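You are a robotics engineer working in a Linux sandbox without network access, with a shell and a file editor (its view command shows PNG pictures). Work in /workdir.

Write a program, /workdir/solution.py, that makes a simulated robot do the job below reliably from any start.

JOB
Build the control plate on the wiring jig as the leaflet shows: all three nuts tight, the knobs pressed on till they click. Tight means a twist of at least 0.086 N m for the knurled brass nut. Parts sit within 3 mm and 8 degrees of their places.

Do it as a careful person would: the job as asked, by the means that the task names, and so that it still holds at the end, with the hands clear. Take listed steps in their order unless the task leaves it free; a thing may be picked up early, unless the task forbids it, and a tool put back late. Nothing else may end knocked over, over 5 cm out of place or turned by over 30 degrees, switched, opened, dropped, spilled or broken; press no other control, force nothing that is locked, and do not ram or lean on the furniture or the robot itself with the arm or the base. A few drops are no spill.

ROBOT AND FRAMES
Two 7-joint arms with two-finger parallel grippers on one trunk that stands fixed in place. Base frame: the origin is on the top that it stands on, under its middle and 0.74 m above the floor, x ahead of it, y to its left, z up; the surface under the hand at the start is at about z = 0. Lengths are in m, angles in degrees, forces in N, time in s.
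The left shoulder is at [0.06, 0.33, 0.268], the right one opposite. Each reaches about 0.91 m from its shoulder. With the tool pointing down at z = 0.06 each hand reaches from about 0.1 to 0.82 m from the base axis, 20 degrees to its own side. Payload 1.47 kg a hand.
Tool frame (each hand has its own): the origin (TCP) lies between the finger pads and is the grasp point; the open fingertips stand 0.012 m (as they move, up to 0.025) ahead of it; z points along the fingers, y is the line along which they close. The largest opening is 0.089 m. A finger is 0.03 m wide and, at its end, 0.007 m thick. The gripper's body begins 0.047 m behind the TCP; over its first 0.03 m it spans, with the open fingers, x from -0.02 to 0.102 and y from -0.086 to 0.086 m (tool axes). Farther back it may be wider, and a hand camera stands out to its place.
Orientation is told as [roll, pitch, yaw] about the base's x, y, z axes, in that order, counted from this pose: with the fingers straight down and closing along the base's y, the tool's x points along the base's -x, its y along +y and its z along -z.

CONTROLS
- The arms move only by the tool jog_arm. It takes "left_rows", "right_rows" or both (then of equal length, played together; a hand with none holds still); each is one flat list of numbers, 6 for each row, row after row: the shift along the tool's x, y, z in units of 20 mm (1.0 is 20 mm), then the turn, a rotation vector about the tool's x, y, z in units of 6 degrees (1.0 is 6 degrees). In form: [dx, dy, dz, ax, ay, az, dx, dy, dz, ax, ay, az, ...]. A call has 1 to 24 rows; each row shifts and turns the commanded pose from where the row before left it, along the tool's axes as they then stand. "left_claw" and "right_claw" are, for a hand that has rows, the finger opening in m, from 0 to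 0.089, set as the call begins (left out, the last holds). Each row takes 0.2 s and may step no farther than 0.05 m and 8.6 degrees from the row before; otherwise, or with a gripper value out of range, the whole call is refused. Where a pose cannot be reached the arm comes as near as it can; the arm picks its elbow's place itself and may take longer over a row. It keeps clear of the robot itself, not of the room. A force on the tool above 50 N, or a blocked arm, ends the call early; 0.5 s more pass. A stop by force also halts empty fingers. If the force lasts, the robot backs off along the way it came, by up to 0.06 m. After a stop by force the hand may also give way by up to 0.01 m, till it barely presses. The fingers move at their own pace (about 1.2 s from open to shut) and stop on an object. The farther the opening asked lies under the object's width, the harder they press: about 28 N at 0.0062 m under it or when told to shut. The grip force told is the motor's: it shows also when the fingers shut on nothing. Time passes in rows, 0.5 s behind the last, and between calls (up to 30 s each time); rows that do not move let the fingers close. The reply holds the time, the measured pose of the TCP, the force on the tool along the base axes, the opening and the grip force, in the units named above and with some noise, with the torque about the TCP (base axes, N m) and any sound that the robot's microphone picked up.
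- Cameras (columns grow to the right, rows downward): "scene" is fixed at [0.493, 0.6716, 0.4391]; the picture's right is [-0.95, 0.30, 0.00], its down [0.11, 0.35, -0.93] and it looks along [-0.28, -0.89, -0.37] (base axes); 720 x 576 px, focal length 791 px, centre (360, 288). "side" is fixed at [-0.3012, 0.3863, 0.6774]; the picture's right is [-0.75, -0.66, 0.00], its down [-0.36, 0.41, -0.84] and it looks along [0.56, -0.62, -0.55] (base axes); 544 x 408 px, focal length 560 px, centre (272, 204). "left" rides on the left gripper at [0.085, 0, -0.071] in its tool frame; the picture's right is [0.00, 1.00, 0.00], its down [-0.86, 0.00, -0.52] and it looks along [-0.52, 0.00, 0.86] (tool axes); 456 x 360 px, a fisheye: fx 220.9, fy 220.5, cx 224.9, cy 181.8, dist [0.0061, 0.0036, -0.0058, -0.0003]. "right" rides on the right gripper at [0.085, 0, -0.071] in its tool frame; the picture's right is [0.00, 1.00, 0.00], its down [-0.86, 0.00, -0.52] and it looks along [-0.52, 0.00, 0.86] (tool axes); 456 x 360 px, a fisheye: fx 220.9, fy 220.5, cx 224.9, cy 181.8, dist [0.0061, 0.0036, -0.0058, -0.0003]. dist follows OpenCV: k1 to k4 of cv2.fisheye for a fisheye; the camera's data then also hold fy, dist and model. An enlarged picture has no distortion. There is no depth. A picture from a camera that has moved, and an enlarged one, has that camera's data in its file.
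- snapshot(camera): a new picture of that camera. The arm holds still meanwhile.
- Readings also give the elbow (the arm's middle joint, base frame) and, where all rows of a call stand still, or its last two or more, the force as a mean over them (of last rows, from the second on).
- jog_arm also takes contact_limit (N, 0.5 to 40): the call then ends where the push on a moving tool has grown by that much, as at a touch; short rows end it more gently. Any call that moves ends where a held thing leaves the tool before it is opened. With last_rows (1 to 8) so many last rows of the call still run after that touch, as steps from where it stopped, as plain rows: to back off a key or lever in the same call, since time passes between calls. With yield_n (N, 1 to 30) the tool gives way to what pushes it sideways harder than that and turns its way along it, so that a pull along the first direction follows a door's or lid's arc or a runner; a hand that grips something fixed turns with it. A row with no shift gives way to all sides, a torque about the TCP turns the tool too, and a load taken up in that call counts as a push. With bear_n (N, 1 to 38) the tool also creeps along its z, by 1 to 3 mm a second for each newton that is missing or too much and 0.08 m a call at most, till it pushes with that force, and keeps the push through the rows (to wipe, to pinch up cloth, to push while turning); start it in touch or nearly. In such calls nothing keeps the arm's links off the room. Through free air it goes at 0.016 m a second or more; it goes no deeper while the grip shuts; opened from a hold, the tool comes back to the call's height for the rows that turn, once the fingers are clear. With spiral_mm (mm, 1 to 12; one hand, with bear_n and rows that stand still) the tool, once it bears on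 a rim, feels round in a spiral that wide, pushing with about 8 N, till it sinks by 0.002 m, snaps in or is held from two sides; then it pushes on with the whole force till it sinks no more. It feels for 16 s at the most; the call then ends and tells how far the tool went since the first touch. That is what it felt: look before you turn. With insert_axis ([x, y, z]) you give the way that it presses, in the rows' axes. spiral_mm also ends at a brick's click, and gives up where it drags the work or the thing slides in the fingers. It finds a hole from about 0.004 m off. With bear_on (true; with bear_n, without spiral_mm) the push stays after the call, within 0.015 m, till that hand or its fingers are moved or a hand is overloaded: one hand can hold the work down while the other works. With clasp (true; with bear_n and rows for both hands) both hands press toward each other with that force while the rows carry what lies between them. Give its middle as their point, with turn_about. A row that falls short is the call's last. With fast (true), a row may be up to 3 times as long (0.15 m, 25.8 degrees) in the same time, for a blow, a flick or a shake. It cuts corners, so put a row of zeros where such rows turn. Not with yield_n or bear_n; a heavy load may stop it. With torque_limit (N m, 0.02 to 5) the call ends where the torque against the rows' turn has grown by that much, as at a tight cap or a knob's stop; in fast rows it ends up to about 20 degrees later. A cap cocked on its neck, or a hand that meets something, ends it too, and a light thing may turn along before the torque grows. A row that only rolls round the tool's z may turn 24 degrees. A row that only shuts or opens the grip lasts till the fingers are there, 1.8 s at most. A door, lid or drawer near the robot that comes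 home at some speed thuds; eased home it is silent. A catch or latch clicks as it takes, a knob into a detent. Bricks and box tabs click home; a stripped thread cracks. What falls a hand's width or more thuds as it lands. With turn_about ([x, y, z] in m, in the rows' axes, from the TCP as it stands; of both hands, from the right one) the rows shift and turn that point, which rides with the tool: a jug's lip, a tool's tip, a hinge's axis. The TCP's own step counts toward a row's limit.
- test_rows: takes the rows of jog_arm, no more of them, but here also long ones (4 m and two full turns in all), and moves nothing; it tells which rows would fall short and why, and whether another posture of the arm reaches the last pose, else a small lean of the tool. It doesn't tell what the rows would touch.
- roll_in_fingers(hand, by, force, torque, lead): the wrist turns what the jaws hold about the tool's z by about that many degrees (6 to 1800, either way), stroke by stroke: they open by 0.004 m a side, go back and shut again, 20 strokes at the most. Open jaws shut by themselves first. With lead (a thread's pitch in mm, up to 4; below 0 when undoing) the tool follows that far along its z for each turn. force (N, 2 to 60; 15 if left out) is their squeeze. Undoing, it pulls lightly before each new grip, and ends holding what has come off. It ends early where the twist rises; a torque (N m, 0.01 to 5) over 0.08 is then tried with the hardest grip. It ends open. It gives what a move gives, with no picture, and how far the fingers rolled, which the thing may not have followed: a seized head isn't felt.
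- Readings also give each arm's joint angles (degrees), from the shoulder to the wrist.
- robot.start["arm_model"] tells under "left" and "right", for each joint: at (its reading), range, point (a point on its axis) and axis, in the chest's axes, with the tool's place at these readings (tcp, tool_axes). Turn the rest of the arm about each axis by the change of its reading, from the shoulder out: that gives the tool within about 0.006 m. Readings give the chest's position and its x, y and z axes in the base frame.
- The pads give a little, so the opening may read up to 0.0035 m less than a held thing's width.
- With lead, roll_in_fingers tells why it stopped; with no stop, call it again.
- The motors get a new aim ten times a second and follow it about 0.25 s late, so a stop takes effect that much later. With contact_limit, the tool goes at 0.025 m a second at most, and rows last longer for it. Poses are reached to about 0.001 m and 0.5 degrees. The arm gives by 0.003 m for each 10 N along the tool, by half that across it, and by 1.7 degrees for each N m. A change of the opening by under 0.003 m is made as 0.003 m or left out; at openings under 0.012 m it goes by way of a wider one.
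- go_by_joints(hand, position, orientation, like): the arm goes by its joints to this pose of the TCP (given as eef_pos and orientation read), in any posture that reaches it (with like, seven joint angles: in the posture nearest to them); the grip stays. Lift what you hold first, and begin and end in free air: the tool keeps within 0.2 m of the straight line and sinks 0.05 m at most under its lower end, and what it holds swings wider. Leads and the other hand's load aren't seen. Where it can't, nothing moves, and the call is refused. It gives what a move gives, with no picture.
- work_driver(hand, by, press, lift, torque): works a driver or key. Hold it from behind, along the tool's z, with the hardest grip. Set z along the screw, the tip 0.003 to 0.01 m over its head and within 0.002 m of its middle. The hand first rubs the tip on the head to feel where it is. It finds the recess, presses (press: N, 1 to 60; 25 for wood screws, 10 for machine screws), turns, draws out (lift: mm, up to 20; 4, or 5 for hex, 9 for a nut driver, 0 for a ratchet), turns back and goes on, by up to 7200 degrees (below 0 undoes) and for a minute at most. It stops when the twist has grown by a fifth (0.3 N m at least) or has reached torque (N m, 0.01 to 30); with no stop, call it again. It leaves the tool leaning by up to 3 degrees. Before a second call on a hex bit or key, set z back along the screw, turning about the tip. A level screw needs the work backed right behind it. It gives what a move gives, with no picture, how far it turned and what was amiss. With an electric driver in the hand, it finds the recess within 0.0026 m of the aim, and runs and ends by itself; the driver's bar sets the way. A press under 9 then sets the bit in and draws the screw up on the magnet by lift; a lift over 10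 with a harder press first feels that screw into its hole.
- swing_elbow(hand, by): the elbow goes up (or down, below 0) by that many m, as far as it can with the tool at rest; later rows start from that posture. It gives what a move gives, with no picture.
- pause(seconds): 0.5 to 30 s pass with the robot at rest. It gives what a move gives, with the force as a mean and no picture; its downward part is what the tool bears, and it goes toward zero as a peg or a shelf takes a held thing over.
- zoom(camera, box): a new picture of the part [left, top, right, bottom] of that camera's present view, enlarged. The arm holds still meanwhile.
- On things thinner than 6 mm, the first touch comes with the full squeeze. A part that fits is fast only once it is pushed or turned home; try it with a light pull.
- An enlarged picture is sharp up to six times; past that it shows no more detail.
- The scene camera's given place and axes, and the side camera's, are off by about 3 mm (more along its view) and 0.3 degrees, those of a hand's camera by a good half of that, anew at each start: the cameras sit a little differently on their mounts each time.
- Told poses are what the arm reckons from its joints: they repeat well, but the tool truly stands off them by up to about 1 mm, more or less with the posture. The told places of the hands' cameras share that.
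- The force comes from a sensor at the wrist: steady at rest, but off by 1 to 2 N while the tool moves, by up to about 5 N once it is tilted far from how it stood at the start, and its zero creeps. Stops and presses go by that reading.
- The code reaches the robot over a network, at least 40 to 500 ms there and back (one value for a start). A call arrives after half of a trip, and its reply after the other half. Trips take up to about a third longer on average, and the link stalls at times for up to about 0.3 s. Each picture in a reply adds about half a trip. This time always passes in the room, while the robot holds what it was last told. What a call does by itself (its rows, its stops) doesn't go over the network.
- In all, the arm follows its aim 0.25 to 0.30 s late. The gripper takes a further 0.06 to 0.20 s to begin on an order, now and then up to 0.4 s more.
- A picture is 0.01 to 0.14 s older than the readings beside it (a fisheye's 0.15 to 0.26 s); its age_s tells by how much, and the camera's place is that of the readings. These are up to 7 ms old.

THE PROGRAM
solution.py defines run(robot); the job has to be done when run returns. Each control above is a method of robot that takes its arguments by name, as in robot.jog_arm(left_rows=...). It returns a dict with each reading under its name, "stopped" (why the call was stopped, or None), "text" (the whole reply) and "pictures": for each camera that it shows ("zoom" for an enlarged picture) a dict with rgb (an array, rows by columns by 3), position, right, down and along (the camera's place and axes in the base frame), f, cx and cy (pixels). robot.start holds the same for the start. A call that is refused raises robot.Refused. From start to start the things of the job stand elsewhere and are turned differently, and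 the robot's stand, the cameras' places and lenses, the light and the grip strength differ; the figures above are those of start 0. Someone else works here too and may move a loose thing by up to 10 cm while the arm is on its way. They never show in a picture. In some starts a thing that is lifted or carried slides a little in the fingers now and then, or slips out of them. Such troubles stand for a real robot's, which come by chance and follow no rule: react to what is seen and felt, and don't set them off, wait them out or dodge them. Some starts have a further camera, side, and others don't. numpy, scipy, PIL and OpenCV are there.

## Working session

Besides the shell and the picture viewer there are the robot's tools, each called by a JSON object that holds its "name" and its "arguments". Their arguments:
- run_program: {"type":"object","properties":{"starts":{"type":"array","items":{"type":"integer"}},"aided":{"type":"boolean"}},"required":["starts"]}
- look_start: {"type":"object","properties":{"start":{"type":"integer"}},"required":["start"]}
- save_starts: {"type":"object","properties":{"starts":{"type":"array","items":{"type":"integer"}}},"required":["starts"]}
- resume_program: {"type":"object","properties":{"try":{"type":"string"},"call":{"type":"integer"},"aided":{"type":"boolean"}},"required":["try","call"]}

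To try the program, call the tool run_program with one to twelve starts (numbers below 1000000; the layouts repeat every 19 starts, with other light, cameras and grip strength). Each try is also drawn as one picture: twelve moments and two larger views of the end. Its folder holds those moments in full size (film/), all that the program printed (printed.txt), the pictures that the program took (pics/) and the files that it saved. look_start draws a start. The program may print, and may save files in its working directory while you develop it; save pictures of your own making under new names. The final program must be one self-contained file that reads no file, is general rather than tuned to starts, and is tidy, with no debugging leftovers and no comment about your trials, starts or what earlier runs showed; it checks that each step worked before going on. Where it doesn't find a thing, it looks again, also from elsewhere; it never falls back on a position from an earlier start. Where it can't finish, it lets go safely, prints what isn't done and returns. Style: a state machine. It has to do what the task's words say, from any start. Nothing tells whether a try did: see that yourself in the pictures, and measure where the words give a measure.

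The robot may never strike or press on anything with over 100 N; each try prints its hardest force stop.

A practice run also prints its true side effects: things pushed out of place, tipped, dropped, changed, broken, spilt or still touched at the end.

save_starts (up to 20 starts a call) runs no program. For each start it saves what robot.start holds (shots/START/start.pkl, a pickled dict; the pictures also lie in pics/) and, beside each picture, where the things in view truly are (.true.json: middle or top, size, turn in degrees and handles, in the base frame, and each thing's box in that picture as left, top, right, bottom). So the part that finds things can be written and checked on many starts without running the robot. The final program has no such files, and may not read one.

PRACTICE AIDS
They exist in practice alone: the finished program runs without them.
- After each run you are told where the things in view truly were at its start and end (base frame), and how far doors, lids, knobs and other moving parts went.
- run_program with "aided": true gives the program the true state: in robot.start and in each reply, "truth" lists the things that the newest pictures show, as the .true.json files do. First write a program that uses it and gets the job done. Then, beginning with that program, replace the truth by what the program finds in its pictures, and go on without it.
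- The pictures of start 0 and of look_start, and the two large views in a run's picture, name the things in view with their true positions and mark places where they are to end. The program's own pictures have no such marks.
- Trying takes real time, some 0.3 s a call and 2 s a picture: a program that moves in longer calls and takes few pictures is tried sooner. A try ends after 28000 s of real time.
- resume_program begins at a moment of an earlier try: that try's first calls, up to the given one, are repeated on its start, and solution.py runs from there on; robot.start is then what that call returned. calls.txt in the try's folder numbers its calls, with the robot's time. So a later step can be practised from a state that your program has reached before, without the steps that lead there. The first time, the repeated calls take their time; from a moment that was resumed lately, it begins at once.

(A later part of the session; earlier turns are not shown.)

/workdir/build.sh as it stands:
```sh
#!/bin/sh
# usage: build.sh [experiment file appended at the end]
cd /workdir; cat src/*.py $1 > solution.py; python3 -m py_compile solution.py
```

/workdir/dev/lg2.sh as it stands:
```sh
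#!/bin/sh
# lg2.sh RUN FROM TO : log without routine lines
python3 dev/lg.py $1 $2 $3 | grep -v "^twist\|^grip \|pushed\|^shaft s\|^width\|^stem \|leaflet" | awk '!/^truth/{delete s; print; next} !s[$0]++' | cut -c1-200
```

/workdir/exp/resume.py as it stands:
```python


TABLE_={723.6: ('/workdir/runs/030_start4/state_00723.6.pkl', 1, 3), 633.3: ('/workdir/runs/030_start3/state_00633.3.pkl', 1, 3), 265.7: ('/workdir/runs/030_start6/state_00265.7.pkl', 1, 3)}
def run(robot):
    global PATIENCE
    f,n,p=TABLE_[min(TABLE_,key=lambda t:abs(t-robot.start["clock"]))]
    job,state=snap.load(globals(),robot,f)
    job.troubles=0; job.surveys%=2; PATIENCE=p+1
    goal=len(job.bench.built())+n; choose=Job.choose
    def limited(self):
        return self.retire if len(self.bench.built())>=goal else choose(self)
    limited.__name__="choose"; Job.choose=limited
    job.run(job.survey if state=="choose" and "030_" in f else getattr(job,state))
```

```bash
cd /workdir; cat src/50_bench.py
```

```text
# ------------------------------------------------------------------ what lies on the table

@dataclass(frozen=True)
class Kind:
    shape: Shape
    middle: float               # the height on its axis of the middle of its bulk
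    grip_z: float               # the height on its axis at which it is held
    width: float                # between the jaws
    extent: tuple               # a box that takes in the part: half sides, bottom and top
    leans: tuple                # at which it can rest on level ground
    seats: tuple                # the heights at which its bottom may be, once it is on the jig
    count: int


KINDS = {"pot": Kind(POT, 7.0, 18.6, 9.0, (22, 14, 0, SHAFT_TOP), (0, 90, 113, 135), (POCKET_FLOOR,), 3),
         "plate": Kind(PLATE, PLATE_THICK / 2, PLATE_THICK / 2, 34.0, (20, 86, 0, PLATE_THICK), (0,), (PLATE_DOWN,), 1),
         "nut": Kind(NUT, 3.0, 3.0, 16.4, (12, 12, 0, 18), (0, 90), (NUT_DOWN, 32, NUT_LANDED), 3),
         "knob": Kind(KNOB, 9.0, 9.0, 18.7, (13, 13, 0, KNOB_HEIGHT), (0, 90, 180), (KNOB_DOWN, KNOB_LANDED), 3)}
PROPPED = (20, 40, 65, 135, 160)        # leans of a part that has fallen against something
IN_POCKET = (POCKET_FLOOR, 15.5)        # the heights of a pot in a pocket: seated, and with its lugs on the rim

# What the hands keep off unseen: the table, its part that isn't surveyed, and the robot's own stands.
TABLE = Body(Shape(boxes=[([-900, -900, -900], [2000, 2000, 0])]), np.zeros(3))
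BEYOND = Body(Shape(boxes=[([150, 300, 0], [2000, 2000, 60]), ([450, 250, 0], [2000, 2000, 300])]), np.zeros(3))
STANDS = [Body(Shape(cylinders=[(68, 0, 20), (60, 20, 330)]), at_height(shoulder, 0)) for shoulder in SHOULDER.values()]
STANDS.append(Body(Shape(cylinders=[(58, 0, 130)]), np.array([-10.0, 0.0, 0.0])))


@dataclass(eq=False)
class Thing:
    """A loose part."""
    kind: str
    body: Body
    floor: float                # the height of what it stands on
    score: float = 1.0          # how well its outline fitted the picture
    regrips: int = 0            # how often it has been put down and taken anew
    eye: np.ndarray = None      # from where the survey saw it

    @property
    def middle(self):
        return self.body.point([0, 0, KINDS[self.kind].middle])

    @property
    def posture(self):
        return "upright" if self.body.lean < 45 else "lying" if self.body.lean < 150 else "inverted"

    @property
    def ground(self):
        """The height of what is under fingers that take it."""
        return {NUT_ON_PEG: BOARD_TOP, REST_TOP: 0.0, **dict.fromkeys(IN_POCKET, JIG_TOP)}.get(self.floor, self.floor)

    def sighted_at(self, z):
        """Where its middle is if that lies at this height, along the line on which it was seen."""
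        return at_height(self.middle, z) if self.eye is None else along_ray(self.eye, self.middle, z)


def resting(kind, R, point, floor):
    """A part that is turned like this, with its middle over the point and its lowest edge on the floor."""
    body = Body(POT_BODY if kind == "pot" else KINDS[kind].shape, -KINDS[kind].middle * R[:, 2], R)
    return body.shifted(at_height(point, floor - body.hull[:, 2].min()))


def comes_to_rest(kind, body, floor):
    """How a part will stand when it is let go like this."""
    lean = min(KINDS[kind].leans + (180,) * (kind == "nut"), key=lambda lean: abs(lean - body.lean))
    R = turn("yz", (lean, bearing(body.R[:, 2]) if lean % 180 else body.yaw))
    rested = resting(kind, R, body.point([0, 0, KINDS[kind].middle]), floor)
    return rested if lean % 180 else replace(rested, shape=body.shape)


def top_as_before(nut, before):
    """A nut looks alike from both sides: which is its top follows from how it lay before."""
    top = before.body.R[:, 2]
    if before.posture == "lying" and nut.posture != "lying":
        top = -np.sign((nut.middle - before.middle) @ top) * UP
    return nut.body if nut.body.R[:, 2] @ top >= 0 else upside_down(nut.body)


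def upside_down(nut):
    return Body(NUT, nut.point([0, 0, NUT_HEIGHT]), nut.R @ turn("x", 180))


def plate_has_room(plate, others):
    """Whether the plate can lie like this without passing through the table or through other things."""
    inner = plate.point(PLATE.hull * [0.7, 0.95, 0] + 1.5 * UP)
    return inner[:, 2].min() > -2 and all(other.distance(inner).min() > 0 for other in others)


def shows_lugs(picture, pot):
    return len(picture.outline(pot)[0]) > len(picture.outline(replace(pot, shape=POT_BODY))[0]) + 15


def find_in_hand(picture, expected, kind):
    """The held part as the picture shows it, and its support; it may have slid between the pads.

    One picture tells little of a small part's distance, so that is taken to hang as low as it was gripped.
    """
    axes, middle, guesses = picture.tool_axes, expected.point([0, 0, kind.grip_z]), []
    for along, tilt in product(np.arange(-12, 12.1, 0.75), range(-24, 25, 4)):
        spin = swivel(np.radians(tilt) * axes[:, 1])
        guesses.append(Body(expected.shape, middle + along * axes[:, 0] + spin @ (expected.p - middle), spin @ expected.R))
    found, _ = picture.search(guesses, 0, 1.5)
    if kind.shape is POT and shows_lugs(picture, found):
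        turned = [found.turned(yaw) for yaw in range(-44, 45, 2)]
        found, _ = picture.search([pot for pot in turned if shows_lugs(picture, pot)], 1, 0.5)
    doubt = {PLATE: [2, 1, 2, 1, 3, 2], POT: [2, 1, 0, 1, 3, 4]}.get(kind.shape, [2, 1, 0, 1, 3, 0])
    bodies = [fit([picture], body, doubt, axes=axes) for body in (expected, found)]
    scores = [picture.support(body) for body in bodies]
    best = int(scores[1] > scores[0] + 0.05)
    return bodies[best], scores[best]


class Bench:
    """What is known of the table and of the work on the jig."""

    def __init__(self):
        self.jig = self.rest = self.wall = self.room = None
        self.boards, self.leaflets, self.pegs, self.loose = [], [], [], []
        self.spoilt, self.sought = [], []       # grasps that have been tried, and parts that were looked for in vain
        self.fitted = {kind: {} for kind in KINDS}      # for each kind, the bodies by pocket

    def pocket(self, slot, z):
        return at_height(self.jig.point([0, PITCH * slot, 0]), z + self.jig.p[2] - JIG_TOP)

    def place(self, kind, slot):
        return Body(KINDS[kind].shape, self.pocket(slot, KINDS[kind].seats[0]), self.jig.R)

    def due(self):
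        """The kind of part that is to be fitted next, or None."""
        return next((name for name, kind in KINDS.items() if len(self.fitted[name]) < kind.count), None)

    def doubtful(self):
        """The places on the jig at which a mishap may have changed something; the pots' unless the plate is on."""
        kind, pots = self.due(), list(self.fitted["pot"])
        if kind is not None:
            yield from [(kind, slot) for slot in SLOTS[:KINDS[kind].count] if slot not in self.fitted[kind]]
        if not self.fitted["plate"]:
            yield from [("pot", slot) for slot in pots]

    def best_seen(self, kind):
        """The loose parts of this kind that were seen best, as many as are still needed."""
        parts = sorted((thing for thing in self.loose if thing.kind == kind), key=lambda thing: -thing.score)
        return parts[:KINDS[kind].count - len(self.fitted[kind])]

    def in_the_way(self):
        """The loose parts that are needed next or were seen well enough to be moved aside."""
        return [thing for kind in KINDS for thing in self.best_seen(kind) if thing.score > 0.45 or kind == self.due()]

    def on_jig(self):
        return [thing for thing in self.in_the_way()
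                if thing.middle[2] > JIG_TOP - 3 and self.jig.distance(at_height(thing.middle, 1)) == 0]

    def candidates(self, kind):
        """The parts to take next: those of this kind, but first what lies on the jig or on the plate."""
        parts = self.on_jig() or self.best_seen(kind)
        plates = [thing for thing in parts if thing.kind == "plate"]
        riders = [thing for thing in self.in_the_way() for plate in plates
                  if thing.floor > plate.body.p[2] + 1 and plate.body.distance(at_height(thing.middle, thing.floor)) < 2]
        return riders or plates or parts

    def built(self):
        return [body for bodies in self.fitted.values() for body in bodies.values()]

    def fixtures(self):
        return [body for body in (self.jig, self.rest, *self.boards) if body is not None]

    def props(self):
        """What a loose part may stand on or lean against."""
        plates = [thing.body for thing in self.loose if thing.kind == "plate"] + list(self.fitted["plate"].values())
        return self.fixtures() + plates

    def obstacles(self, but=None):
        loose = [thing.body for thing in self.loose if thing is not but]
        return self.fixtures() + [self.wall, BEYOND] + STANDS + self.leaflets + self.pegs + self.built() + loose

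    def floors(self, sighted, middle):
        """The heights on which a sighted part may stand, if its middle is this far above them."""
        floors = [0.0]
        for prop in self.props():
            top = JIG_TOP if prop is self.jig else prop.p[2] + prop.shape.hull[:, 2].max()
            point = sighted.sighted_at(top + middle)
            if prop.distance(at_height(point, top - 1)) < 2:
                floors += [top, NUT_ON_PEG] if sighted.kind == "nut" and top == BOARD_TOP else [top]
                if sighted.kind == "pot" and min(apart(point, self.pocket(slot, 0)) for slot in SLOTS) < 15:
                    floors += IN_POCKET
        return floors

    def hypotheses(self, sighted, picture, radius, leans):
        """For each lean and each floor, the pose of a sighted part that fits the picture best, and its handicap.

        That grows with the distance from the line of sight, with the share of the part that would be hidden
        and, for rare poses, with the picture's coarseness.
        """
        kind, step = sighted.kind, max(0.6, 1.6 / picture.pixels_per_mm(sighted.middle))
        near = self.props() + [body for body in self.built() if body.shape is not PLATE]
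        near = [body for body in near if body.distance(sighted.middle) < 45]
        for lean in leans:
            rotations = [turn("yz", (lean, yaw)) for yaw in (range(0, 360, 15) if lean % 180 else [0])]
            middle = Thing(kind, resting(kind, rotations[0], np.zeros(3), 0), 0).middle[2]
            for floor in self.floors(sighted, middle):
                centre = sighted.sighted_at(floor + middle)
                body, _ = picture.search([resting(kind, R, centre, floor) for R in rotations], radius, step, near)
                aslant = lean % 180 or floor in IN_POCKET
                doubt = [2, 2, 0, 5, 5, 8] if aslant else [2, 2, 0, 0, 0, 8 * (kind == "pot")]
                if kind == "pot":
                    body = replace(fit([picture], body, doubt, others=near) if lean else body, shape=POT)
                    body, _ = picture.search([body.turned(yaw) for yaw in range(0, 360, 8)], step, step, near)
                thing = Thing(kind, fit([picture], body, doubt, others=near), floor, eye=sighted.eye)
                gaps = [body.distance(thing.middle) for body in near if not (body is self.jig and floor in IN_POCKET)]
                if min(gaps, default=99) > max(2.5, KINDS[kind].middle - 2):
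                    rare = lean == 180 or lean not in KINDS[kind].leans or kind == "nut" and floor == BOARD_TOP
                    seen, whole = (len(picture.outline(thing.body, others)[0]) + 1 for others in (near, ()))
                    thing.score = picture.support(thing.body, near)
                    yield thing, min(0.03 * apart(thing.middle, centre), 0.2) + 0.4 * (1 - seen / whole) + 0.2 * step * rare

    def recognise(self, sighted, picture, radius):
        """The likeliest pose of a sighted part."""
        rated = [(replace(sighted, score=0.0), 1.0), *self.hypotheses(sighted, picture, radius, KINDS[sighted.kind].leans)]
        if max(thing.score for thing, _ in rated) < 0.7 and min(prop.distance(sighted.middle) for prop in self.props()) < 16:
            rated += self.hypotheses(sighted, picture, radius, PROPPED[:3] if sighted.kind == "nut" else PROPPED)
        return max(rated, key=lambda entry: entry[0].score - entry[1])[0]

    def recognise_plate(self, thing, picture):
        """The plate near where it was thought to be; off its rest it may lie at any height and aslant."""
        others, was = [other.body for other in self.loose if other is not thing], thing.body
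        body, _ = picture.search([was.turned(yaw) for yaw in range(-4, 5)], 8, 1, others)
        bodies = [fit([picture], body, [2, 2, 0.3, 0, 0, 2], others=others)]
        if picture.support(bodies[0], others) < 0.75:
            solids = self.fixtures() + self.built()
            for z in range(0, 50, 4):
                guesses = [Body(PLATE, thing.sighted_at(z), turn("xyz", (pitch, roll, was.yaw)))
                           for pitch, roll in product(range(-15, 16, 3), range(-60, 61, 15))]
                facing = [guess for guess in guesses if guess.own(picture.eye)[2] > np.linalg.norm(guess.p - picture.eye) / 2]
                body = fit([picture], picture.search(facing, 9, 1.5, others)[0], [3, 3, 3, 6, 6, 3], reach=3, others=others)
                if plate_has_room(body, solids):
                    bodies.append(body)
        body = max(bodies, key=lambda body: picture.support(body, others))
        on_jig = self.jig.distance(at_height(body.p, 1)) < 20 and body.hull[:, 2].min() > JIG_TOP - 4
        floor = thing.floor if body is bodies[0] else JIG_TOP if on_jig else 0.0
        return Thing("plate", body, floor, picture.support(body, others))

    def look_again(self, thing, arm):
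        """Corrects what is known of a loose part by a close picture; tells whether it is still there."""
        if thing.kind == "plate":
            picture = arm.look(thing.body.point(1.15 * corners(*KINDS["plate"].extent)))
            seen = self.recognise_plate(thing, picture)
        else:
            picture = arm.look_at(thing.middle, 14 + max(KINDS[thing.kind].extent[:2]))
            seen = self.recognise(thing, picture, 12)
        log(f"look {thing.kind} lean {seen.body.lean:.0f} to {bearing(seen.body.R[:, 2]):.0f} {seen.middle} moved {seen.middle - thing.middle} yaw {seen.body.yaw:.0f} floor {seen.floor:.0f} s{seen.score:.2f}") #D
        show(picture, "look", seen.body) #D
        if 0.4 < seen.score < thing.score - 0.15 and thing.posture == "lying" and apart(seen.middle, thing.middle) < 3:
            return True         # seen from one end, a lying part shows its bearing less well than it did before
        if seen.score < 0.52:
            return False
        thing.body = top_as_before(seen, thing) if thing.kind == "nut" else seen.body
        thing.floor, thing.score = seen.floor, seen.score
        return True

    def find_stem(self, shape, slot, picture, others):
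        """Where the threaded stem of a fitted pot stands."""
        stem, _ = picture.search([Body(shape, self.pocket(slot, POCKET_FLOOR))], 5, 0.5, others)
        stem = fit([picture], stem, [1, 1, 0.1, 0, 0, 0], reach=1, others=others)
        log(f"stem {stem.p - self.pocket(slot, POCKET_FLOOR)} s{picture.support(stem, others):.2f}") #D
        show(picture, "stem", stem, others=others) #D
        if picture.support(stem, others) < 0.55:
            raise Trouble("the pot's stem is not in sight")
        return stem

    def find_seated(self, kind, slot, picture):
        """The part of this kind that the picture shows at its place on the jig, or None."""
        place = self.place(kind, slot)
        if kind == "nut":
            body, score = self.find_threaded_nut(slot, picture)
        else:
            others = {"pot": [self.jig], "plate": [body for body in self.built() if body.shape is not PLATE]}.get(kind, [])
            body, _ = picture.search([place.turned(yaw) for yaw in (range(-6, 7) if kind == "plate" else [0])], 5, 0.5, others)
            doubt = {"pot": [1, 1, 0.2, 2, 2, 4], "plate": [1, 1, 0.2, 1, 1, 2], "knob": [1, 1, 0.2, 0, 0, 0]}[kind]
            body = fit([picture], body, doubt, reach=1, others=others)
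            score = picture.support(body, others)
            if kind == "pot":
                score = min(score, 0.15 + picture.support(replace(body, shape=SHAFT)))
        log(f"seated? {kind} {slot} off {body.p - place.p} lean {body.lean:.1f} yaw {wrap(body.yaw - place.yaw):.1f} s{score:.2f}") #D
        show(picture, "seat", body) #D
        return body if score > 0.58 and body.lean < 4 and apart(body.p, place.p) < 5 else None

    def find_threaded_nut(self, slot, picture):
        """A nut around this pocket's stem, and its support; the shaft's end tells how high it sits."""
        stem = Body(SHAFT, self.pocket(slot, POCKET_FLOOR))
        nuts = [Body(NUT, self.pocket(slot, z)) for z in KINDS["nut"].seats]
        nut, _ = picture.search(nuts, 5, 0.5, [stem])
        nut = fit([picture], nut, [1, 1, 0, 0, 0, 0], reach=1, others=[replace(stem, p=at_height(nut.p, stem.p[2]))])
        top = nut.point([0, 0, NUT_HEIGHT])
        stems = [replace(stem, p=at_height(along_ray(picture.eye, top, z + NUT_HEIGHT), stem.p[2])) for z in np.arange(27, 39, 0.25)]
        scores = [picture.support(stem) for stem in stems]
        best = int(np.argmax(scores))
        nut = Body(NUT, at_height(stems[best].p, 27 + 0.25 * best))
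        log(f"   shaft s{scores[best]:.2f}") #D
        return nut, min(picture.support(nut, [stems[best]]) + 0.1, scores[best] + 0.15)

    def take_in(self, survey):
        """Replaces what was known of the loose things by what the survey shows."""
        self.loose, self.wall, self.boards, self.leaflets = [], survey.wall(), survey.boards(), survey.leaflets()
        rest, score = survey.flat_shape(REST, REST_TOP, range(-90, 90, 3))
        log(f"rest {rest.p} {rest.yaw:.0f} s{score:.2f}") #D
        if score > 0.7:
            self.rest = rest
        if not self.fitted["plate"]:
            self.find_plate(survey)
        for kind in ("knob", "pot", "nut"):
            for strength, point, picture in survey.spots(kind)[:16]:
                self.note(kind, point, picture, min(strength, 1.6) / 1.6)
        for slot in set(SLOTS) - set(self.fitted["pot"]):       # a pot in a pocket may be half covered
            pocket = self.pocket(slot, JIG_TOP)
            self.note("pot", pocket, survey.picture_of(pocket), 0.6, postures=("upright",))
        if self.due() == "nut":     # a nut that mirrors the light may be as pale as the table
            for _, point, picture in survey.oddities():
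                self.note("nut", point, picture, 0.55, postures=("upright",))
        self.loose = [thing for thing in self.loose if thing.score > 0.45 or thing in self.best_seen(thing.kind)]
        self.pegs = [peg for peg in self.pegs if any(board.distance(peg.p) == 0 for board in self.boards)]
        self.pegs += [Body(PEG, at_height(thing.body.p, 1)) for thing in self.loose
                      if thing.kind == "nut" and thing.floor in (BOARD_TOP, NUT_ON_PEG)]
        self.room = survey.room([thing.body for thing in self.loose if thing.score > 0.5])

    def note(self, kind, point, picture, credit, postures=("upright", "lying", "inverted")):
        """Adds the part at a spot of the survey, if it is likely enough; less so where one was looked for in vain."""
        if self.explains(picture, point):
            return
        spot = Thing(kind, Body(KINDS[kind].shape, point - KINDS[kind].middle * UP), 0.0, eye=picture.eye)
        thing = self.recognise(spot, picture, 7)
        thing.score *= credit
        if thing.score > 0.33 and thing.posture in postures:
            thing.score *= 0.6 ** sum(old.kind == kind and apart(old.middle, thing.middle) < 10 for old in self.sought)
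            self.loose.append(thing)

    def find_plate(self, survey):
        """From above, the plate's height hardly shows: it is taken to lie level, as low as other things let it."""
        found = [survey.flat_shape(PLATE, REST_TOP, range(-90, 90, 3))]
        if found[0][1] < 0.7:
            found += [survey.flat_shape(PLATE, 40, range(-90, 90, 3)), survey.flat_shape(PLATE, 11, range(-90, 90, 3), (-45, 45))]
        body, score = max(found, key=lambda entry: entry[1])
        log(f"plate {[(b.p, round(b.yaw), round(s, 2)) for b, s in found]}") #D
        if score > 0.45:
            self.rest = self.rest or Body(REST, at_height(body.p, REST_TOP), turn("z", body.yaw))
            for floor in (0.0, REST_TOP, JIG_TOP, PLATE_DOWN, POCKET_FLOOR + SHAFT_TOP):
                body = Body(PLATE, at_height(body.p, floor), turn("z", body.yaw))
                if plate_has_room(body, self.fixtures() + self.built()):
                    break
            self.loose.append(Thing("plate", body, floor, score))

    def explains(self, picture, point):
        """Whether something known already lies where the picture shows this point."""
        ray = np.array([along_ray(picture.eye, point, z) for z in range(2, 58, 4)])
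        small = [thing.body for thing in self.loose if thing.kind != "plate"]
        small += [body for body in self.built() if body.shape is not PLATE]
        return (any(body.distance(ray).min() < 1 for body in small) or self.wall.distance(point) < 5
                or any(body.shape.hides(body.own(ray[2:3]), body.own(picture.eye))[0] for body in self.leaflets + STANDS))

    def room_at(self, points):
        """How far each of these places on the table is from anything else."""
        cells = np.clip(np.round(points[:, :2] - MAP_ORIGIN).astype(int), 0, np.array(MAP_SIZE) - 1)
        low = np.c_[points[:, :2], np.full(len(points), 3.0)]
        return np.min([self.room[tuple(cells.T)]] + [body.distance(low) for body in self.obstacles()], axis=0)

    def free_spots(self, radius):
        """Places on the bare table with this much room around them, the handiest first."""
        spots = np.array([[x, y, 0.0] for x in range(160, 460, 20) for y in range(-320, 200, 20)])
        room, reach = self.room_at(spots), np.hypot(*(spots - SHOULDER["left"])[:, :2].T)
        cost = abs(reach - 430) / 8 - np.minimum(room, radius + 45)
        chosen = []
        for k in np.argsort(cost):
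            if room[k] > radius and 260 < reach[k] < 640 and all(apart(spots[k], other) > 55 for other in chosen):
                chosen.append(spots[k])
        return chosen
```

```bash
cd /workdir; cat src/10_head.py src/15_debug.py src/20_arm.py
```

```text
"""Builds the control plate on the wiring jig: pots, plate, nuts, knobs.

The left hand does the assembly and finds everything with its own camera; the
right hand only fetches what the left cannot reach.  Lengths are in mm, angles
in degrees, forces in N, all in the base frame unless a name says otherwise.
"""
from dataclasses import dataclass, field, replace
from functools import cached_property, lru_cache
from itertools import chain, product

import cv2
import numpy as np
from scipy.ndimage import minimum_filter1d
from scipy.spatial.transform import Rotation

UP = np.array([0.0, 0.0, 1.0])


class Trouble(Exception):
    """A step did not work out; the state machine decides what comes next."""


def turn(axis, degrees):
    return Rotation.from_euler(axis, degrees, degrees=True).as_matrix()


def swivel(vector):
    """The rotation matrix of a rotation vector in radians."""
    return Rotation.from_rotvec(vector).as_matrix()


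def bearing(vector):
    return float(np.degrees(np.arctan2(vector[1], vector[0])))


def level(degrees):
    """The level unit vector with this bearing."""
    return np.array([np.cos(np.radians(degrees)), np.sin(np.radians(degrees)), 0.0])


def wrap(degrees, period=360.0):
    return (degrees + period / 2) % period - period / 2


def apart(a, b):
    """The distance of two points, seen from above."""
    return float(np.hypot(a[0] - b[0], a[1] - b[1]))


def at_height(point, z):
    return np.array([point[0], point[1], z], float)


def along_ray(eye, point, z):
    """The point at height z that looks, from the eye, to be where this one is."""
    return eye + (point - eye) * (z - eye[2]) / (point[2] - eye[2])

np.set_printoptions(precision=1, suppress=True, linewidth=200) #D
SHOWN = [0] #D
def log(*words): #D
    with open("log.txt", "a") as f: print(*words, file=f) #D
def show(picture, tag, *bodies, others=()): #D
    im = picture.rgb[..., ::-1].copy(); SHOWN[0] += 1 #D
    for b in bodies: #D
        for a in picture.outline(b, others)[1]: cv2.circle(im, (int(a[0] * 16), int(a[1] * 16)), 12, (0, 255, 0), -1, cv2.LINE_AA, 4) #D
    cv2.imwrite(f"v{SHOWN[0]:03d}_{tag}.jpg", im); log(f"      [v{SHOWN[0]:03d}]") #D
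def log_bench(b): #D
    for t in b.loose: log(f"  {t.kind} {t.posture} {t.body.lean:.0f} {t.middle} yaw {t.body.yaw:.0f} floor {t.floor:.0f} s{t.score:.2f}") #D
    log("  boards", [(x.p[:2].round().tolist(), (2 * x.shape.boxes[0][1][:2]).round().tolist()) for x in b.boards], "leaflets", [(x.p[:2].round().tolist(), round(x.yaw), round(x.shape.boxes[0][1][1])) for x in b.leaflets]) #D
import sys; sys.path.insert(0, "/workdir/dev"); import snap #D
def truth(job, word, near=None, out=log): #D
    if "truth" in job.robot.start: #D
        for t in job.robot.snapshot(camera=job.arm.name)["truth"] + job.robot.snapshot(camera="scene")["truth"]: #D
            if word in t["name"] and (near is None or apart(1000 * np.array(t["centre"]), near) < 60): out("  truth", t["name"], t["centre"], t["yaw"], "tilt", t["tilt"]) #D
DROPS, DROPPED = {}, set() #D
def drop_test(job, way): #D
    key, arm = (job.thing.kind, job.slot), job.arm #D
    rng = np.random.default_rng(int(1000 * abs(job.bench.jig.p[1])) + int(10 * arm.readings["clock"])) #D
    if key in DROPPED or not DROPS: return #D
    DROPPED.add(key) #D
    if rng.random() > DROPS[key[0]]: return #D
    steps = arm.path(way, 36); k = int(rng.integers(1, len(steps) + 1)) #D
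    arm.move(*steps[:k]); w = arm.opening #D
    stop = arm.jog(arm.rows(steps[k:k + 3] or steps[-1:]) + [STILL] * 2, w + 5) #D
    log(f"DROP {key} at {steps[k - 1].p} row {k}/{len(steps)}"); arm.grip(w - 10 if w > 10 else 0) #D
    raise Trouble("test drop") #D

# ------------------------------------------------------------------ the arms

SHOULDER = {"left": np.array([60.0, 330.0, 268.0]), "right": np.array([60.0, -330.0, 268.0])}
FINGERS_DOWN = np.diag([-1.0, 1.0, -1.0])
CAMERA_PLACE = np.array([85.0, 0.0, -71.0])
GIVE = np.array([0.15, 0.15, 0.3])      # mm by which the arm yields to a newton, across and along the fingers
STILL = np.zeros(6)             # a row that does not move
TIP = 25.4                      # how far the fingertips stand ahead of the TCP when nearly shut


def tip_ahead(opening):
    return float(np.interp(opening, [0, 10, 20, 30, 40, 60, 89], [24.7, 25.3, 25.5, 25.1, 24.5, 21.5, 12.4]))


@dataclass
class Pose:
    """A TCP pose with level jaws: the yaw, then a tilt about the closing line."""
    p: np.ndarray
    yaw: float
    tilt: float = 0.0

    @property
    def R(self):
        return turn("z", self.yaw) @ turn("y", self.tilt) @ FINGERS_DOWN

    def shifted(self, by):
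        return replace(self, p=self.p + by)

    def at_height(self, z):
        return replace(self, p=at_height(self.p, z))

    @staticmethod
    def placing(tool_point, point, yaw, tilt=0.0):
        """The pose that puts a point given in tool axes at a point of the room."""
        pose = Pose(np.asarray(point, float), yaw, tilt)
        return pose.shifted(-pose.R @ tool_point)


class Arm:
    """One arm with its gripper and camera; it keeps track of the commanded pose."""

    def __init__(self, robot, name, readings):
        self.robot, self.name, self.readings = robot, name, readings
        self.shoulder = SHOULDER[name]
        camera = robot.start["pictures"][name]
        self.lens = {key: camera[key] for key in ("f", "cx", "cy", "dist")}
        self.view_size = np.array(camera["rgb"].shape[1::-1], float)
        self.camera_place = (1000 * np.array(camera["position"]) - self.p) @ self.R
        self.camera_axes = np.array([camera[axis] for axis in ("right", "down", "along")]) @ self.R
        self.mount = np.zeros(6)    # camera's error: shift (mm) and turn (rad) in its own axes
        self.heard = []
        self.resync()

    def read(self, what):
        return np.array(self.readings[f"{self.name}_{what}"], float)

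    @property
    def p(self):
        return 1000 * self.read("eef_pos")

    @property
    def R(self):
        return turn("xyz", self.read("orientation")) @ FINGERS_DOWN

    @property
    def opening(self):
        return 1000 * float(self.read("width"))

    @property
    def squeezing(self):
        return float(self.read("finger_force")) > 8 and self.opening > 2.5

    @property
    def pose(self):
        """The commanded pose, its yaw counted the way that the wrist is wound."""
        p, R = self.aim
        yaw = bearing(R[:, 1]) - 90
        wrist = self.read("joint angles")[6] * (1 if self.name == "left" else -1)
        wound = bearing(p - self.shoulder) + 180 + wrist
        tilt = np.degrees(np.arctan2(R[2, 0], -R[2, 2]))
        return Pose(p.copy(), wound + wrap(yaw - wound), float(tilt))

    def resync(self):
        self.aim = (self.p, self.R)

    def call(self, control, **arguments):
        """Runs a control that moves this arm; returns the reply."""
        reply = getattr(self.robot, control)(**arguments)
        self.readings.update(reply)
        self.heard += [line for line in reply["text"].splitlines() if line.startswith("heard")]
        return reply

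    def winding(self, pose):
        """The pose's yaw from the arm's heading; the wrist allows 5 to 355."""
        return (pose.yaw - bearing(pose.p - self.shoulder)) % 360

    def path(self, poses, step, turn_step=7.0):
        """Small steps through the poses, turning the way that the wrist allows."""
        steps, last = [], self.pose
        for pose in poses:
            yaw = bearing(pose.p - self.shoulder) + self.winding(pose)
            angle = np.hypot(yaw - last.yaw, pose.tilt - last.tilt)
            count = int(np.ceil(max(np.linalg.norm(pose.p - last.p) / step, angle / turn_step, 1)))
            steps += [Pose(last.p + k * (pose.p - last.p), last.yaw + k * (yaw - last.yaw),
                           last.tilt + k * (pose.tilt - last.tilt)) for k in np.arange(1, count + 1) / count]
            last = steps[-1]
        return steps

    def rows(self, steps):
        rows, (p, R) = [], self.aim
        for pose in steps:
            spin = Rotation.from_matrix(R.T @ pose.R).as_rotvec(degrees=True)
            rows.append(np.r_[R.T @ (pose.p - p) / 20, spin / 6])
            p, R = pose.p, pose.R
        return rows

    def shifts(self, way, step):
        """Rows that shift the tool this way without turning it."""
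        count = max(1, int(np.ceil(np.linalg.norm(way) / step)))
        return [np.r_[self.aim[1].T @ way / count / 20, 0, 0, 0]] * count

    def astray(self, mm, degrees):
        """Whether the tool is farther than this from the commanded pose."""
        p, R = self.aim
        return np.linalg.norm(p - self.p) > mm or np.degrees(Rotation.from_matrix(R.T @ self.R).magnitude()) > degrees

    def may_reach(self, pose):
        """A quick guess whether the pose is within the arm's span and the wrist's range."""
        flange = pose.p - 247 * pose.R[:, 2]
        outward = level(bearing(flange - self.shoulder))
        across = outward - pose.R[:, 2] * (outward @ pose.R[:, 2])
        wrist = flange - 76 * across / max(np.linalg.norm(across), 1e-6) - self.shoulder
        return 125 < np.hypot(*wrist[:2]) and np.linalg.norm(wrist) < 640 and 15 < self.winding(pose) < 345

    def reaches(self, *poses):
        """Whether the arm can go through these poses, clear of the robot itself."""
        rows = self.rows(self.path(poses, 400, 60))
        try:
            reply = self.robot.test_rows(**{f"{self.name}_rows": np.ravel(rows).tolist()})
        except self.robot.Refused:
            return False
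        return reply["text"].startswith("every row is in reach")

    def jog(self, rows, opening=None, **options):
        """Plays up to 24 rows; returns why they were stopped, or None."""
        if opening is not None:
            options[f"{self.name}_claw"] = opening / 1000
        stop = self.call("jog_arm", **{f"{self.name}_rows": np.ravel(rows).tolist()}, **options)["stopped"]
        start, R = self.aim
        p = start
        for row in rows:
            p, R = p + 20 * R @ row[:3], R @ swivel(np.radians(6 * row[3:]))
        if stop and "on the row's line" in stop:
            way = (p - start) / max(np.linalg.norm(p - start), 1e-9)
            p = start + way * (way @ (self.p - start))
        self.aim = (p, R)
        if stop and "on the row's line" not in stop:
            self.resync()
        return stop

    def move(self, *poses, step=36.0, opening=None):
        """Goes through the poses in free air."""
        steps, mends = self.path(poses, step), 0
        while steps:
            stop = self.jog(self.rows(steps[:23]) + [STILL], opening)
            steps = steps[23:]
            if stop or self.astray(12, 4) or mends == 3 and self.astray(3.5, 1.5):
                log("move", stop, self.p, self.aim[0], mends) #D
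                self.resync()
                raise Trouble(f"the {self.name} arm was stopped: {stop or 'it fell short'}")
            if self.astray(1.8, 0.7):
                self.resync()
                mends += not steps
                steps = self.path(steps[:1] or poses[-1:], step) + steps[1:] if mends <= 3 else []

    def strive(self, *poses):
        """Goes toward each pose in turn, a little at a time, as far as the arm can."""
        for pose in poses:
            for _ in range(12):
                steps = self.path([pose], 30)
                self.jog(self.rows(steps[:6]) + [STILL])
                self.resync()
                if len(steps) <= 6:
                    break

    @property
    def contorted(self):
        """Whether the wrist has flipped over, which takes away the usual range of its winding."""
        joints = self.read("joint angles")
        return joints[5] < 0 or abs(joints[4]) > 100

    def take_plain_posture(self, pose):
        """Goes by the joints to an upright pose high over the table, with the wrist unflipped.

        The left elbow stands up; the right one leans inward, away from the wall.
        """
        heading, wrist = bearing(pose.p - self.shoulder), self.winding(pose) - 180
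        like = {"left": [-heading, -14, 0, 107, 0, 87, wrist],
                "right": [heading - 60, -24, 47, 106, 17, 90, -wrist - 16]}[self.name]
        try:
            self.call("go_by_joints", hand=self.name, position=(pose.p / 1000).tolist(),
                      orientation=[0, 0, wrap(pose.yaw)], like=like)
        except self.robot.Refused as refusal:
            print(f"The {self.name} arm keeps its posture: {refusal}")
        self.resync()
        log("posture", self.read("joint angles"), self.p) #D

    def grip(self, opening):
        self.jog([STILL], opening)

    def look(self, points):
        """An enlarged picture that takes in these points of the room, once the arm is at rest."""
        self.call("pause", seconds=0.5)
        q = ((np.asarray(points, float) - self.p) @ self.R - self.camera_place) @ self.camera_axes.T
        off_axis = np.maximum(np.hypot(q[:, 0], q[:, 1]), 1e-9)
        angle = np.arctan2(off_axis, q[:, 2])
        radius = angle * (1 + np.polyval(np.r_[self.lens["dist"][::-1], 0], angle ** 2))
        pixels = [self.lens["cx"], self.lens["cy"]] + self.lens["f"] * q[:, :2] * (radius / off_axis)[:, None]
        size = self.view_size
        half = np.clip(np.ptp(pixels, axis=0).max() / 2, size[0] / 12, size[1] / 2)
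        middle = np.clip((pixels.min(0) + pixels.max(0)) / 2, half, size - half)
        reply = self.robot.zoom(camera=self.name, box=np.r_[middle - half, middle + half].tolist())
        return Picture(reply["pictures"]["zoom"], self)

    def look_at(self, point, radius):
        return self.look(np.asarray(point) + radius * np.r_[np.eye(3), -np.eye(3)])

    def settle(self, pose, within=0.3, tries=5):
        """Goes to the pose and trims away what the joints' friction leaves of the way."""
        aim = pose
        for _ in range(tries):
            self.move(aim)
            miss = self.p - pose.p
            if np.hypot(*miss[:2]) < within:
                break
            aim = aim.shifted(-0.6 * miss)

    def feel(self, way, limit=3.0, step=2.5):
        """Goes this way slowly; tells whether it touched something."""
        rows = self.shifts(way, step)
        for first in range(0, len(rows), 24):
            stop = self.jog(rows[first:first + 24], contact_limit=limit)
            if stop and "as much as was asked" not in stop:
                raise Trouble(f"the {self.name} arm was stopped: {stop}")
            if stop:
                return True
        return False

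    def bear(self, force, **options):
        """Pushes along the fingers with this force; with spiral_mm it feels for a hole meanwhile."""
        self.jog([STILL] * 3, bear_n=force, **options)
        self.resync()

    def push(self, forces, done):
        """From a touch, presses straight down with each force in turn till done() holds, and lets off again.

        Each step also steers out the sideways force that comes of the arm's give.
        """
        touch = self.aim[0]
        for force in forces:
            if done():
                break
            miss = force * UP - self.read("force")
            stop = self.jog(self.shifts(-np.clip(GIVE * miss, -2, 2), 2) + [STILL] * 2)
            log(f"  pushed {force} {self.p - touch} aim {self.aim[0] - touch} {self.read('force')} {self.heard} {stop}") #D
            if stop:
                break
        self.jog(self.shifts(touch + 3 * UP - self.aim[0], 4) + [STILL])

    def twist(self, degrees, step, **options):
        """Rolls the tool about the fingers' line; tells whether a torque stopped it."""
        count = max(1, int(np.ceil(abs(degrees) / step)))
        before = self.pose.yaw #D
        stop = self.jog([np.array([0, 0, 0, 0, 0, degrees / count / 6])] * count + [STILL], **options)
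        log(f"   twist {degrees} -> {before - self.pose.yaw:.0f} F {self.read('force')} T {1000 * self.read('ft_torque')} off {self.p - self.aim[0]} {stop}") #D
        if stop and "torque" not in stop:
            raise Trouble(f"the {self.name} arm was stopped: {stop}")
        return bool(stop)

    def rise(self, height):
        """Goes straight up from wherever the tool is, also out of a push."""
        self.jog(self.shifts(height * UP, max(10, height / 20)) + [STILL])
        if self.astray(1.8, 0.7):
            self.resync()

    def in_hand(self, body):
        """A body of the room, told in the tool's axes."""
        return Body(body.shape, (body.p - self.p) @ self.R, self.R.T @ body.R)

    def in_room(self, held):
        return Body(held.shape, self.p + self.R @ held.p, self.R @ held.R)
```

```bash
cd /workdir; sh dev/lg2.sh 054_start60 380 620 | cut -c1-220 | head -70; cat dev/snap.py; cat dev/rm.py
```

```text
<survey 383> posture [51. -14.3 3.3 106.8 1. 87.6 -90.8] [289.4 2.7 379.7]
<take_stock 422> rest [414.3 -23.5 14.1] 23 s0.80
plate [(array([376.8, -48.7, 14.1]), 10, 0.92)]
plate upright 0 [376.8 -48.7 15.2] yaw 10 floor 14 s0.92
knob upright 0 [184.7 -271.3 9.] yaw 0 floor 0 s0.78
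knob upright 0 [377.4 63.5 9.] yaw 0 floor 0 s0.66
knob upright 0 [403.5 -42.8 9.] yaw 0 floor 0 s0.80
nut upright 0 [397.1 -282.1 24.] yaw 0 floor 21 s0.85
nut upright 0 [297.8 -284.7 24.] yaw 0 floor 21 s0.88
nut upright 0 [347.8 -283.3 24.] yaw 0 floor 21 s0.87
<straighten 422> seated? pot 0 off [0.2 -0.4 -0.] lean 0.3 yaw -0.3 s0.81 [v025]
seated? pot -1 off [0.7 0.4 -0.] lean 0.4 yaw 0.5 s0.82 [v026]
seated? pot 1 off [0.4 0.2 -0.] lean 0.3 yaw 0.1 s0.80 [v027]
<approach 442> TROUBLE in approach: there is no way to take the plate at [377. -49. 15.]
<recover 442> seated? plate 0 off [-5. -0. -0.] lean 0.0 yaw -1.8 s0.14 [v028]
seated? pot 0 off [-0.1 0.2 -0.1] lean 0.3 yaw -0.3 s0.85 [v029]
seated? pot -1 off [0.4 1. -0.1] lean 0.2 yaw 0.3 s0.84 [v030]
seated? pot 1 off [-0.3 0.6 -0.1] lean 0.3 yaw -0.2 s0.83 [v031]
<survey 458> posture [54.6 -14.5 0.3 107.1 0.1 87.2 -90.2] [289.6 2.1 379.9]
<take_stock 497> rest [414.3 -23.7 14.1] 23 s0.79
plate [(array([376.8, -49. , 14.1]), 10, 0.92)]
plate upright 0 [376.8 -49. 15.2] yaw 10 floor 14 s0.92
knob upright 0 [184.4 -271.6 9.] yaw 0 floor 0 s0.69
knob upright 0 [377.3 64. 9.] yaw 0 floor 0 s0.69
knob upright 0 [403.4 -42.8 9.] yaw 0 floor 0 s0.82
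nut upright 0 [397.4 -282.2 24.] yaw 0 floor 21 s0.89
nut upright 0 [297.5 -285.1 24.] yaw 0 floor 21 s0.85
nut upright 0 [347.5 -283.6 24.] yaw 0 floor 21 s0.78
<straighten 497> seated? pot 0 off [0.1 -0.3 0.] lean 0.3 yaw -0.2 s0.79 [v032]
seated? pot -1 off [0.6 0.4 -0.] lean 0.3 yaw 0.4 s0.82 [v033]
seated? pot 1 off [0.3 0.2 -0.] lean 0.2 yaw 0.1 s0.82 [v034]
<approach 516> TROUBLE in approach: there is no way to take the plate at [377. -49. 15.]
<recover 516> seated? plate 0 off [-4.9 0. 0.] lean 0.1 yaw -1.8 s0.14 [v035]
seated? pot 0 off [-0.1 0.4 -0.1] lean 0.2 yaw -0.3 s0.85 [v036]
seated? pot -1 off [0.3 0.9 -0.1] lean 0.2 yaw 0.4 s0.86 [v037]
seated? pot 1 off [-0.1 0.7 -0.1] lean 0.4 yaw -0.3 s0.83 [v038]
<survey 532> posture [54.1 -14.3 0.7 106.8 0.3 87.5 -90.3] [289.4 2.2 380.3]
<take_stock 571> rest [414.3 -23.5 14.1] 23 s0.80
plate [(array([376.7, -48.7, 14.1]), 10, 0.92)]
plate upright 0 [376.7 -48.7 15.2] yaw 10 floor 14 s0.92
knob upright 0 [184.5 -271.8 9.] yaw 0 floor 0 s0.76
knob upright 0 [376.9 63.7 9.] yaw 0 floor 0 s0.68
knob upright 0 [403.6 -43. 9.] yaw 0 floor 0 s0.80
nut upright 0 [397.4 -282. 24.] yaw 0 floor 21 s0.84
nut upright 0 [297.6 -285.2 24.] yaw 0 floor 21 s0.89
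nut upright 0 [347.6 -283.7 24.] yaw 0 floor 21 s0.84
<straighten 571> seated? pot 0 off [0.2 -0.3 -0.] lean 0.5 yaw -0.2 s0.80 [v039]
seated? pot -1 off [0.6 0.5 -0.] lean 0.2 yaw 0.4 s0.80 [v040]
seated? pot 1 off [0.1 0.3 -0.] lean 0.3 yaw 0.1 s0.81 [v041]
<approach 590> TROUBLE in approach: there is no way to take the plate at [377. -49. 15.]
<recover 590> seated? plate 0 off [-4.7 1.2 0.] lean 0.0 yaw -2.0 s0.15 [v042]
seated? pot 0 off [-0.3 0.5 -0.1] lean 0.3 yaw -0.3 s0.85 [v043]
seated? pot -1 off [0.1 1.1 -0.1] lean 0.2 yaw 0.3 s0.85 [v044]
seated? pot 1 off [-0.3 0.5 -0.1] lean 0.3 yaw -0.3 s0.82 [v045]
<survey 607> posture [53.8 -14.4 0.9 107.1 0.3 87.3 -90.4] [289.5 2.6 379.4]
"""Snapshots of the Job for resume_program (development only)."""
import pickle,gzip,glob
class P(pickle.Pickler):
    def persistent_id(s,o):
        if o is s.robot: return 'robot'
        return s.names.get(id(o))
class U(pickle.Unpickler):
    def persistent_load(s,n): return s.robot if n=='robot' else s.G[n]
def save(G,job,state):
    pics=job.left.readings.pop('pictures',None); survey,job.last_survey=job.last_survey,None
    with gzip.open(f"state_{job.left.readings['clock']:07.1f}.pkl",'wb',1) as f:
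        p=P(f); p.robot=job.robot; p.names={id(v):k for k,v in G.items() if (isinstance(v,type) and v.__module__==G['__name__']) or isinstance(v,(G['Shape'],G['Body']))}
        p.dump((job,state))
    job.last_survey=survey
def load(G,robot,f):
    u=U(gzip.open(f)); u.G=G; u.robot=robot; job,state=u.load()
    if robot is not None: job.left.readings.update({k:v for k,v in robot.start.items() if k!='pictures'})
    job.bench.__dict__.setdefault('spoilt',[]); job.bench.__dict__.setdefault('sought',[])
    job.__dict__.setdefault('shaken',False)
    job.bench.__dict__.setdefault('wall',G['Body'](G['Shape'](boxes=[([-900,-900,-900],[2000,max(-534,job.bench.jig.p[1]-408),2000])]),G['np'].zeros(3)))
    return job,state
def find(run,t):
    return min(glob.glob(f'/workdir/runs/{run}/state_*.pkl'),key=lambda f:abs(float(f.split('state_')[1][:-4])-t))
"""rm.py RUN:TIME[:N[:P]] ... : one solution.py that goes on from several snapshots, till N more parts are fitted (P more troubles)"""
import sys,os; sys.path.insert(0,'/workdir/dev'); import snap
table={}
for a in sys.argv[1:]:
    run,t,*n=a.split(':'); f=snap.find(run,float(t)); t=float(f.split('state_')[1][:-4])
    calls=[l.split() for l in open(f'/workdir/runs/{run}/calls.txt') if l[0].isdigit()]
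    c=min((c for c in calls if c[3] not in('zoom','test_rows')),key=lambda c:abs(float(c[1])-t))
    table[t]=(f,int(n[0]) if n else 1,int(n[1]) if len(n)>1 else 3); print(run,t,'call',c[0])
open('/workdir/exp/resume.py','w').write(f'''

TABLE_={table!r}
def run(robot):
    global PATIENCE
    f,n,p=TABLE_[min(TABLE_,key=lambda t:abs(t-robot.start["clock"]))]
    job,state=snap.load(globals(),robot,f)
    job.troubles=0; job.surveys%=2; PATIENCE=p+1
    goal=len(job.bench.built())+n; choose=Job.choose
    def limited(self):
        return self.retire if len(self.bench.built())>=goal else choose(self)
    limited.__name__="choose"; Job.choose=limited
    job.run(job.survey if state=="choose" and "030_" in f else getattr(job,state))
''')
os.system('/workdir/build.sh exp/resume.py')
```

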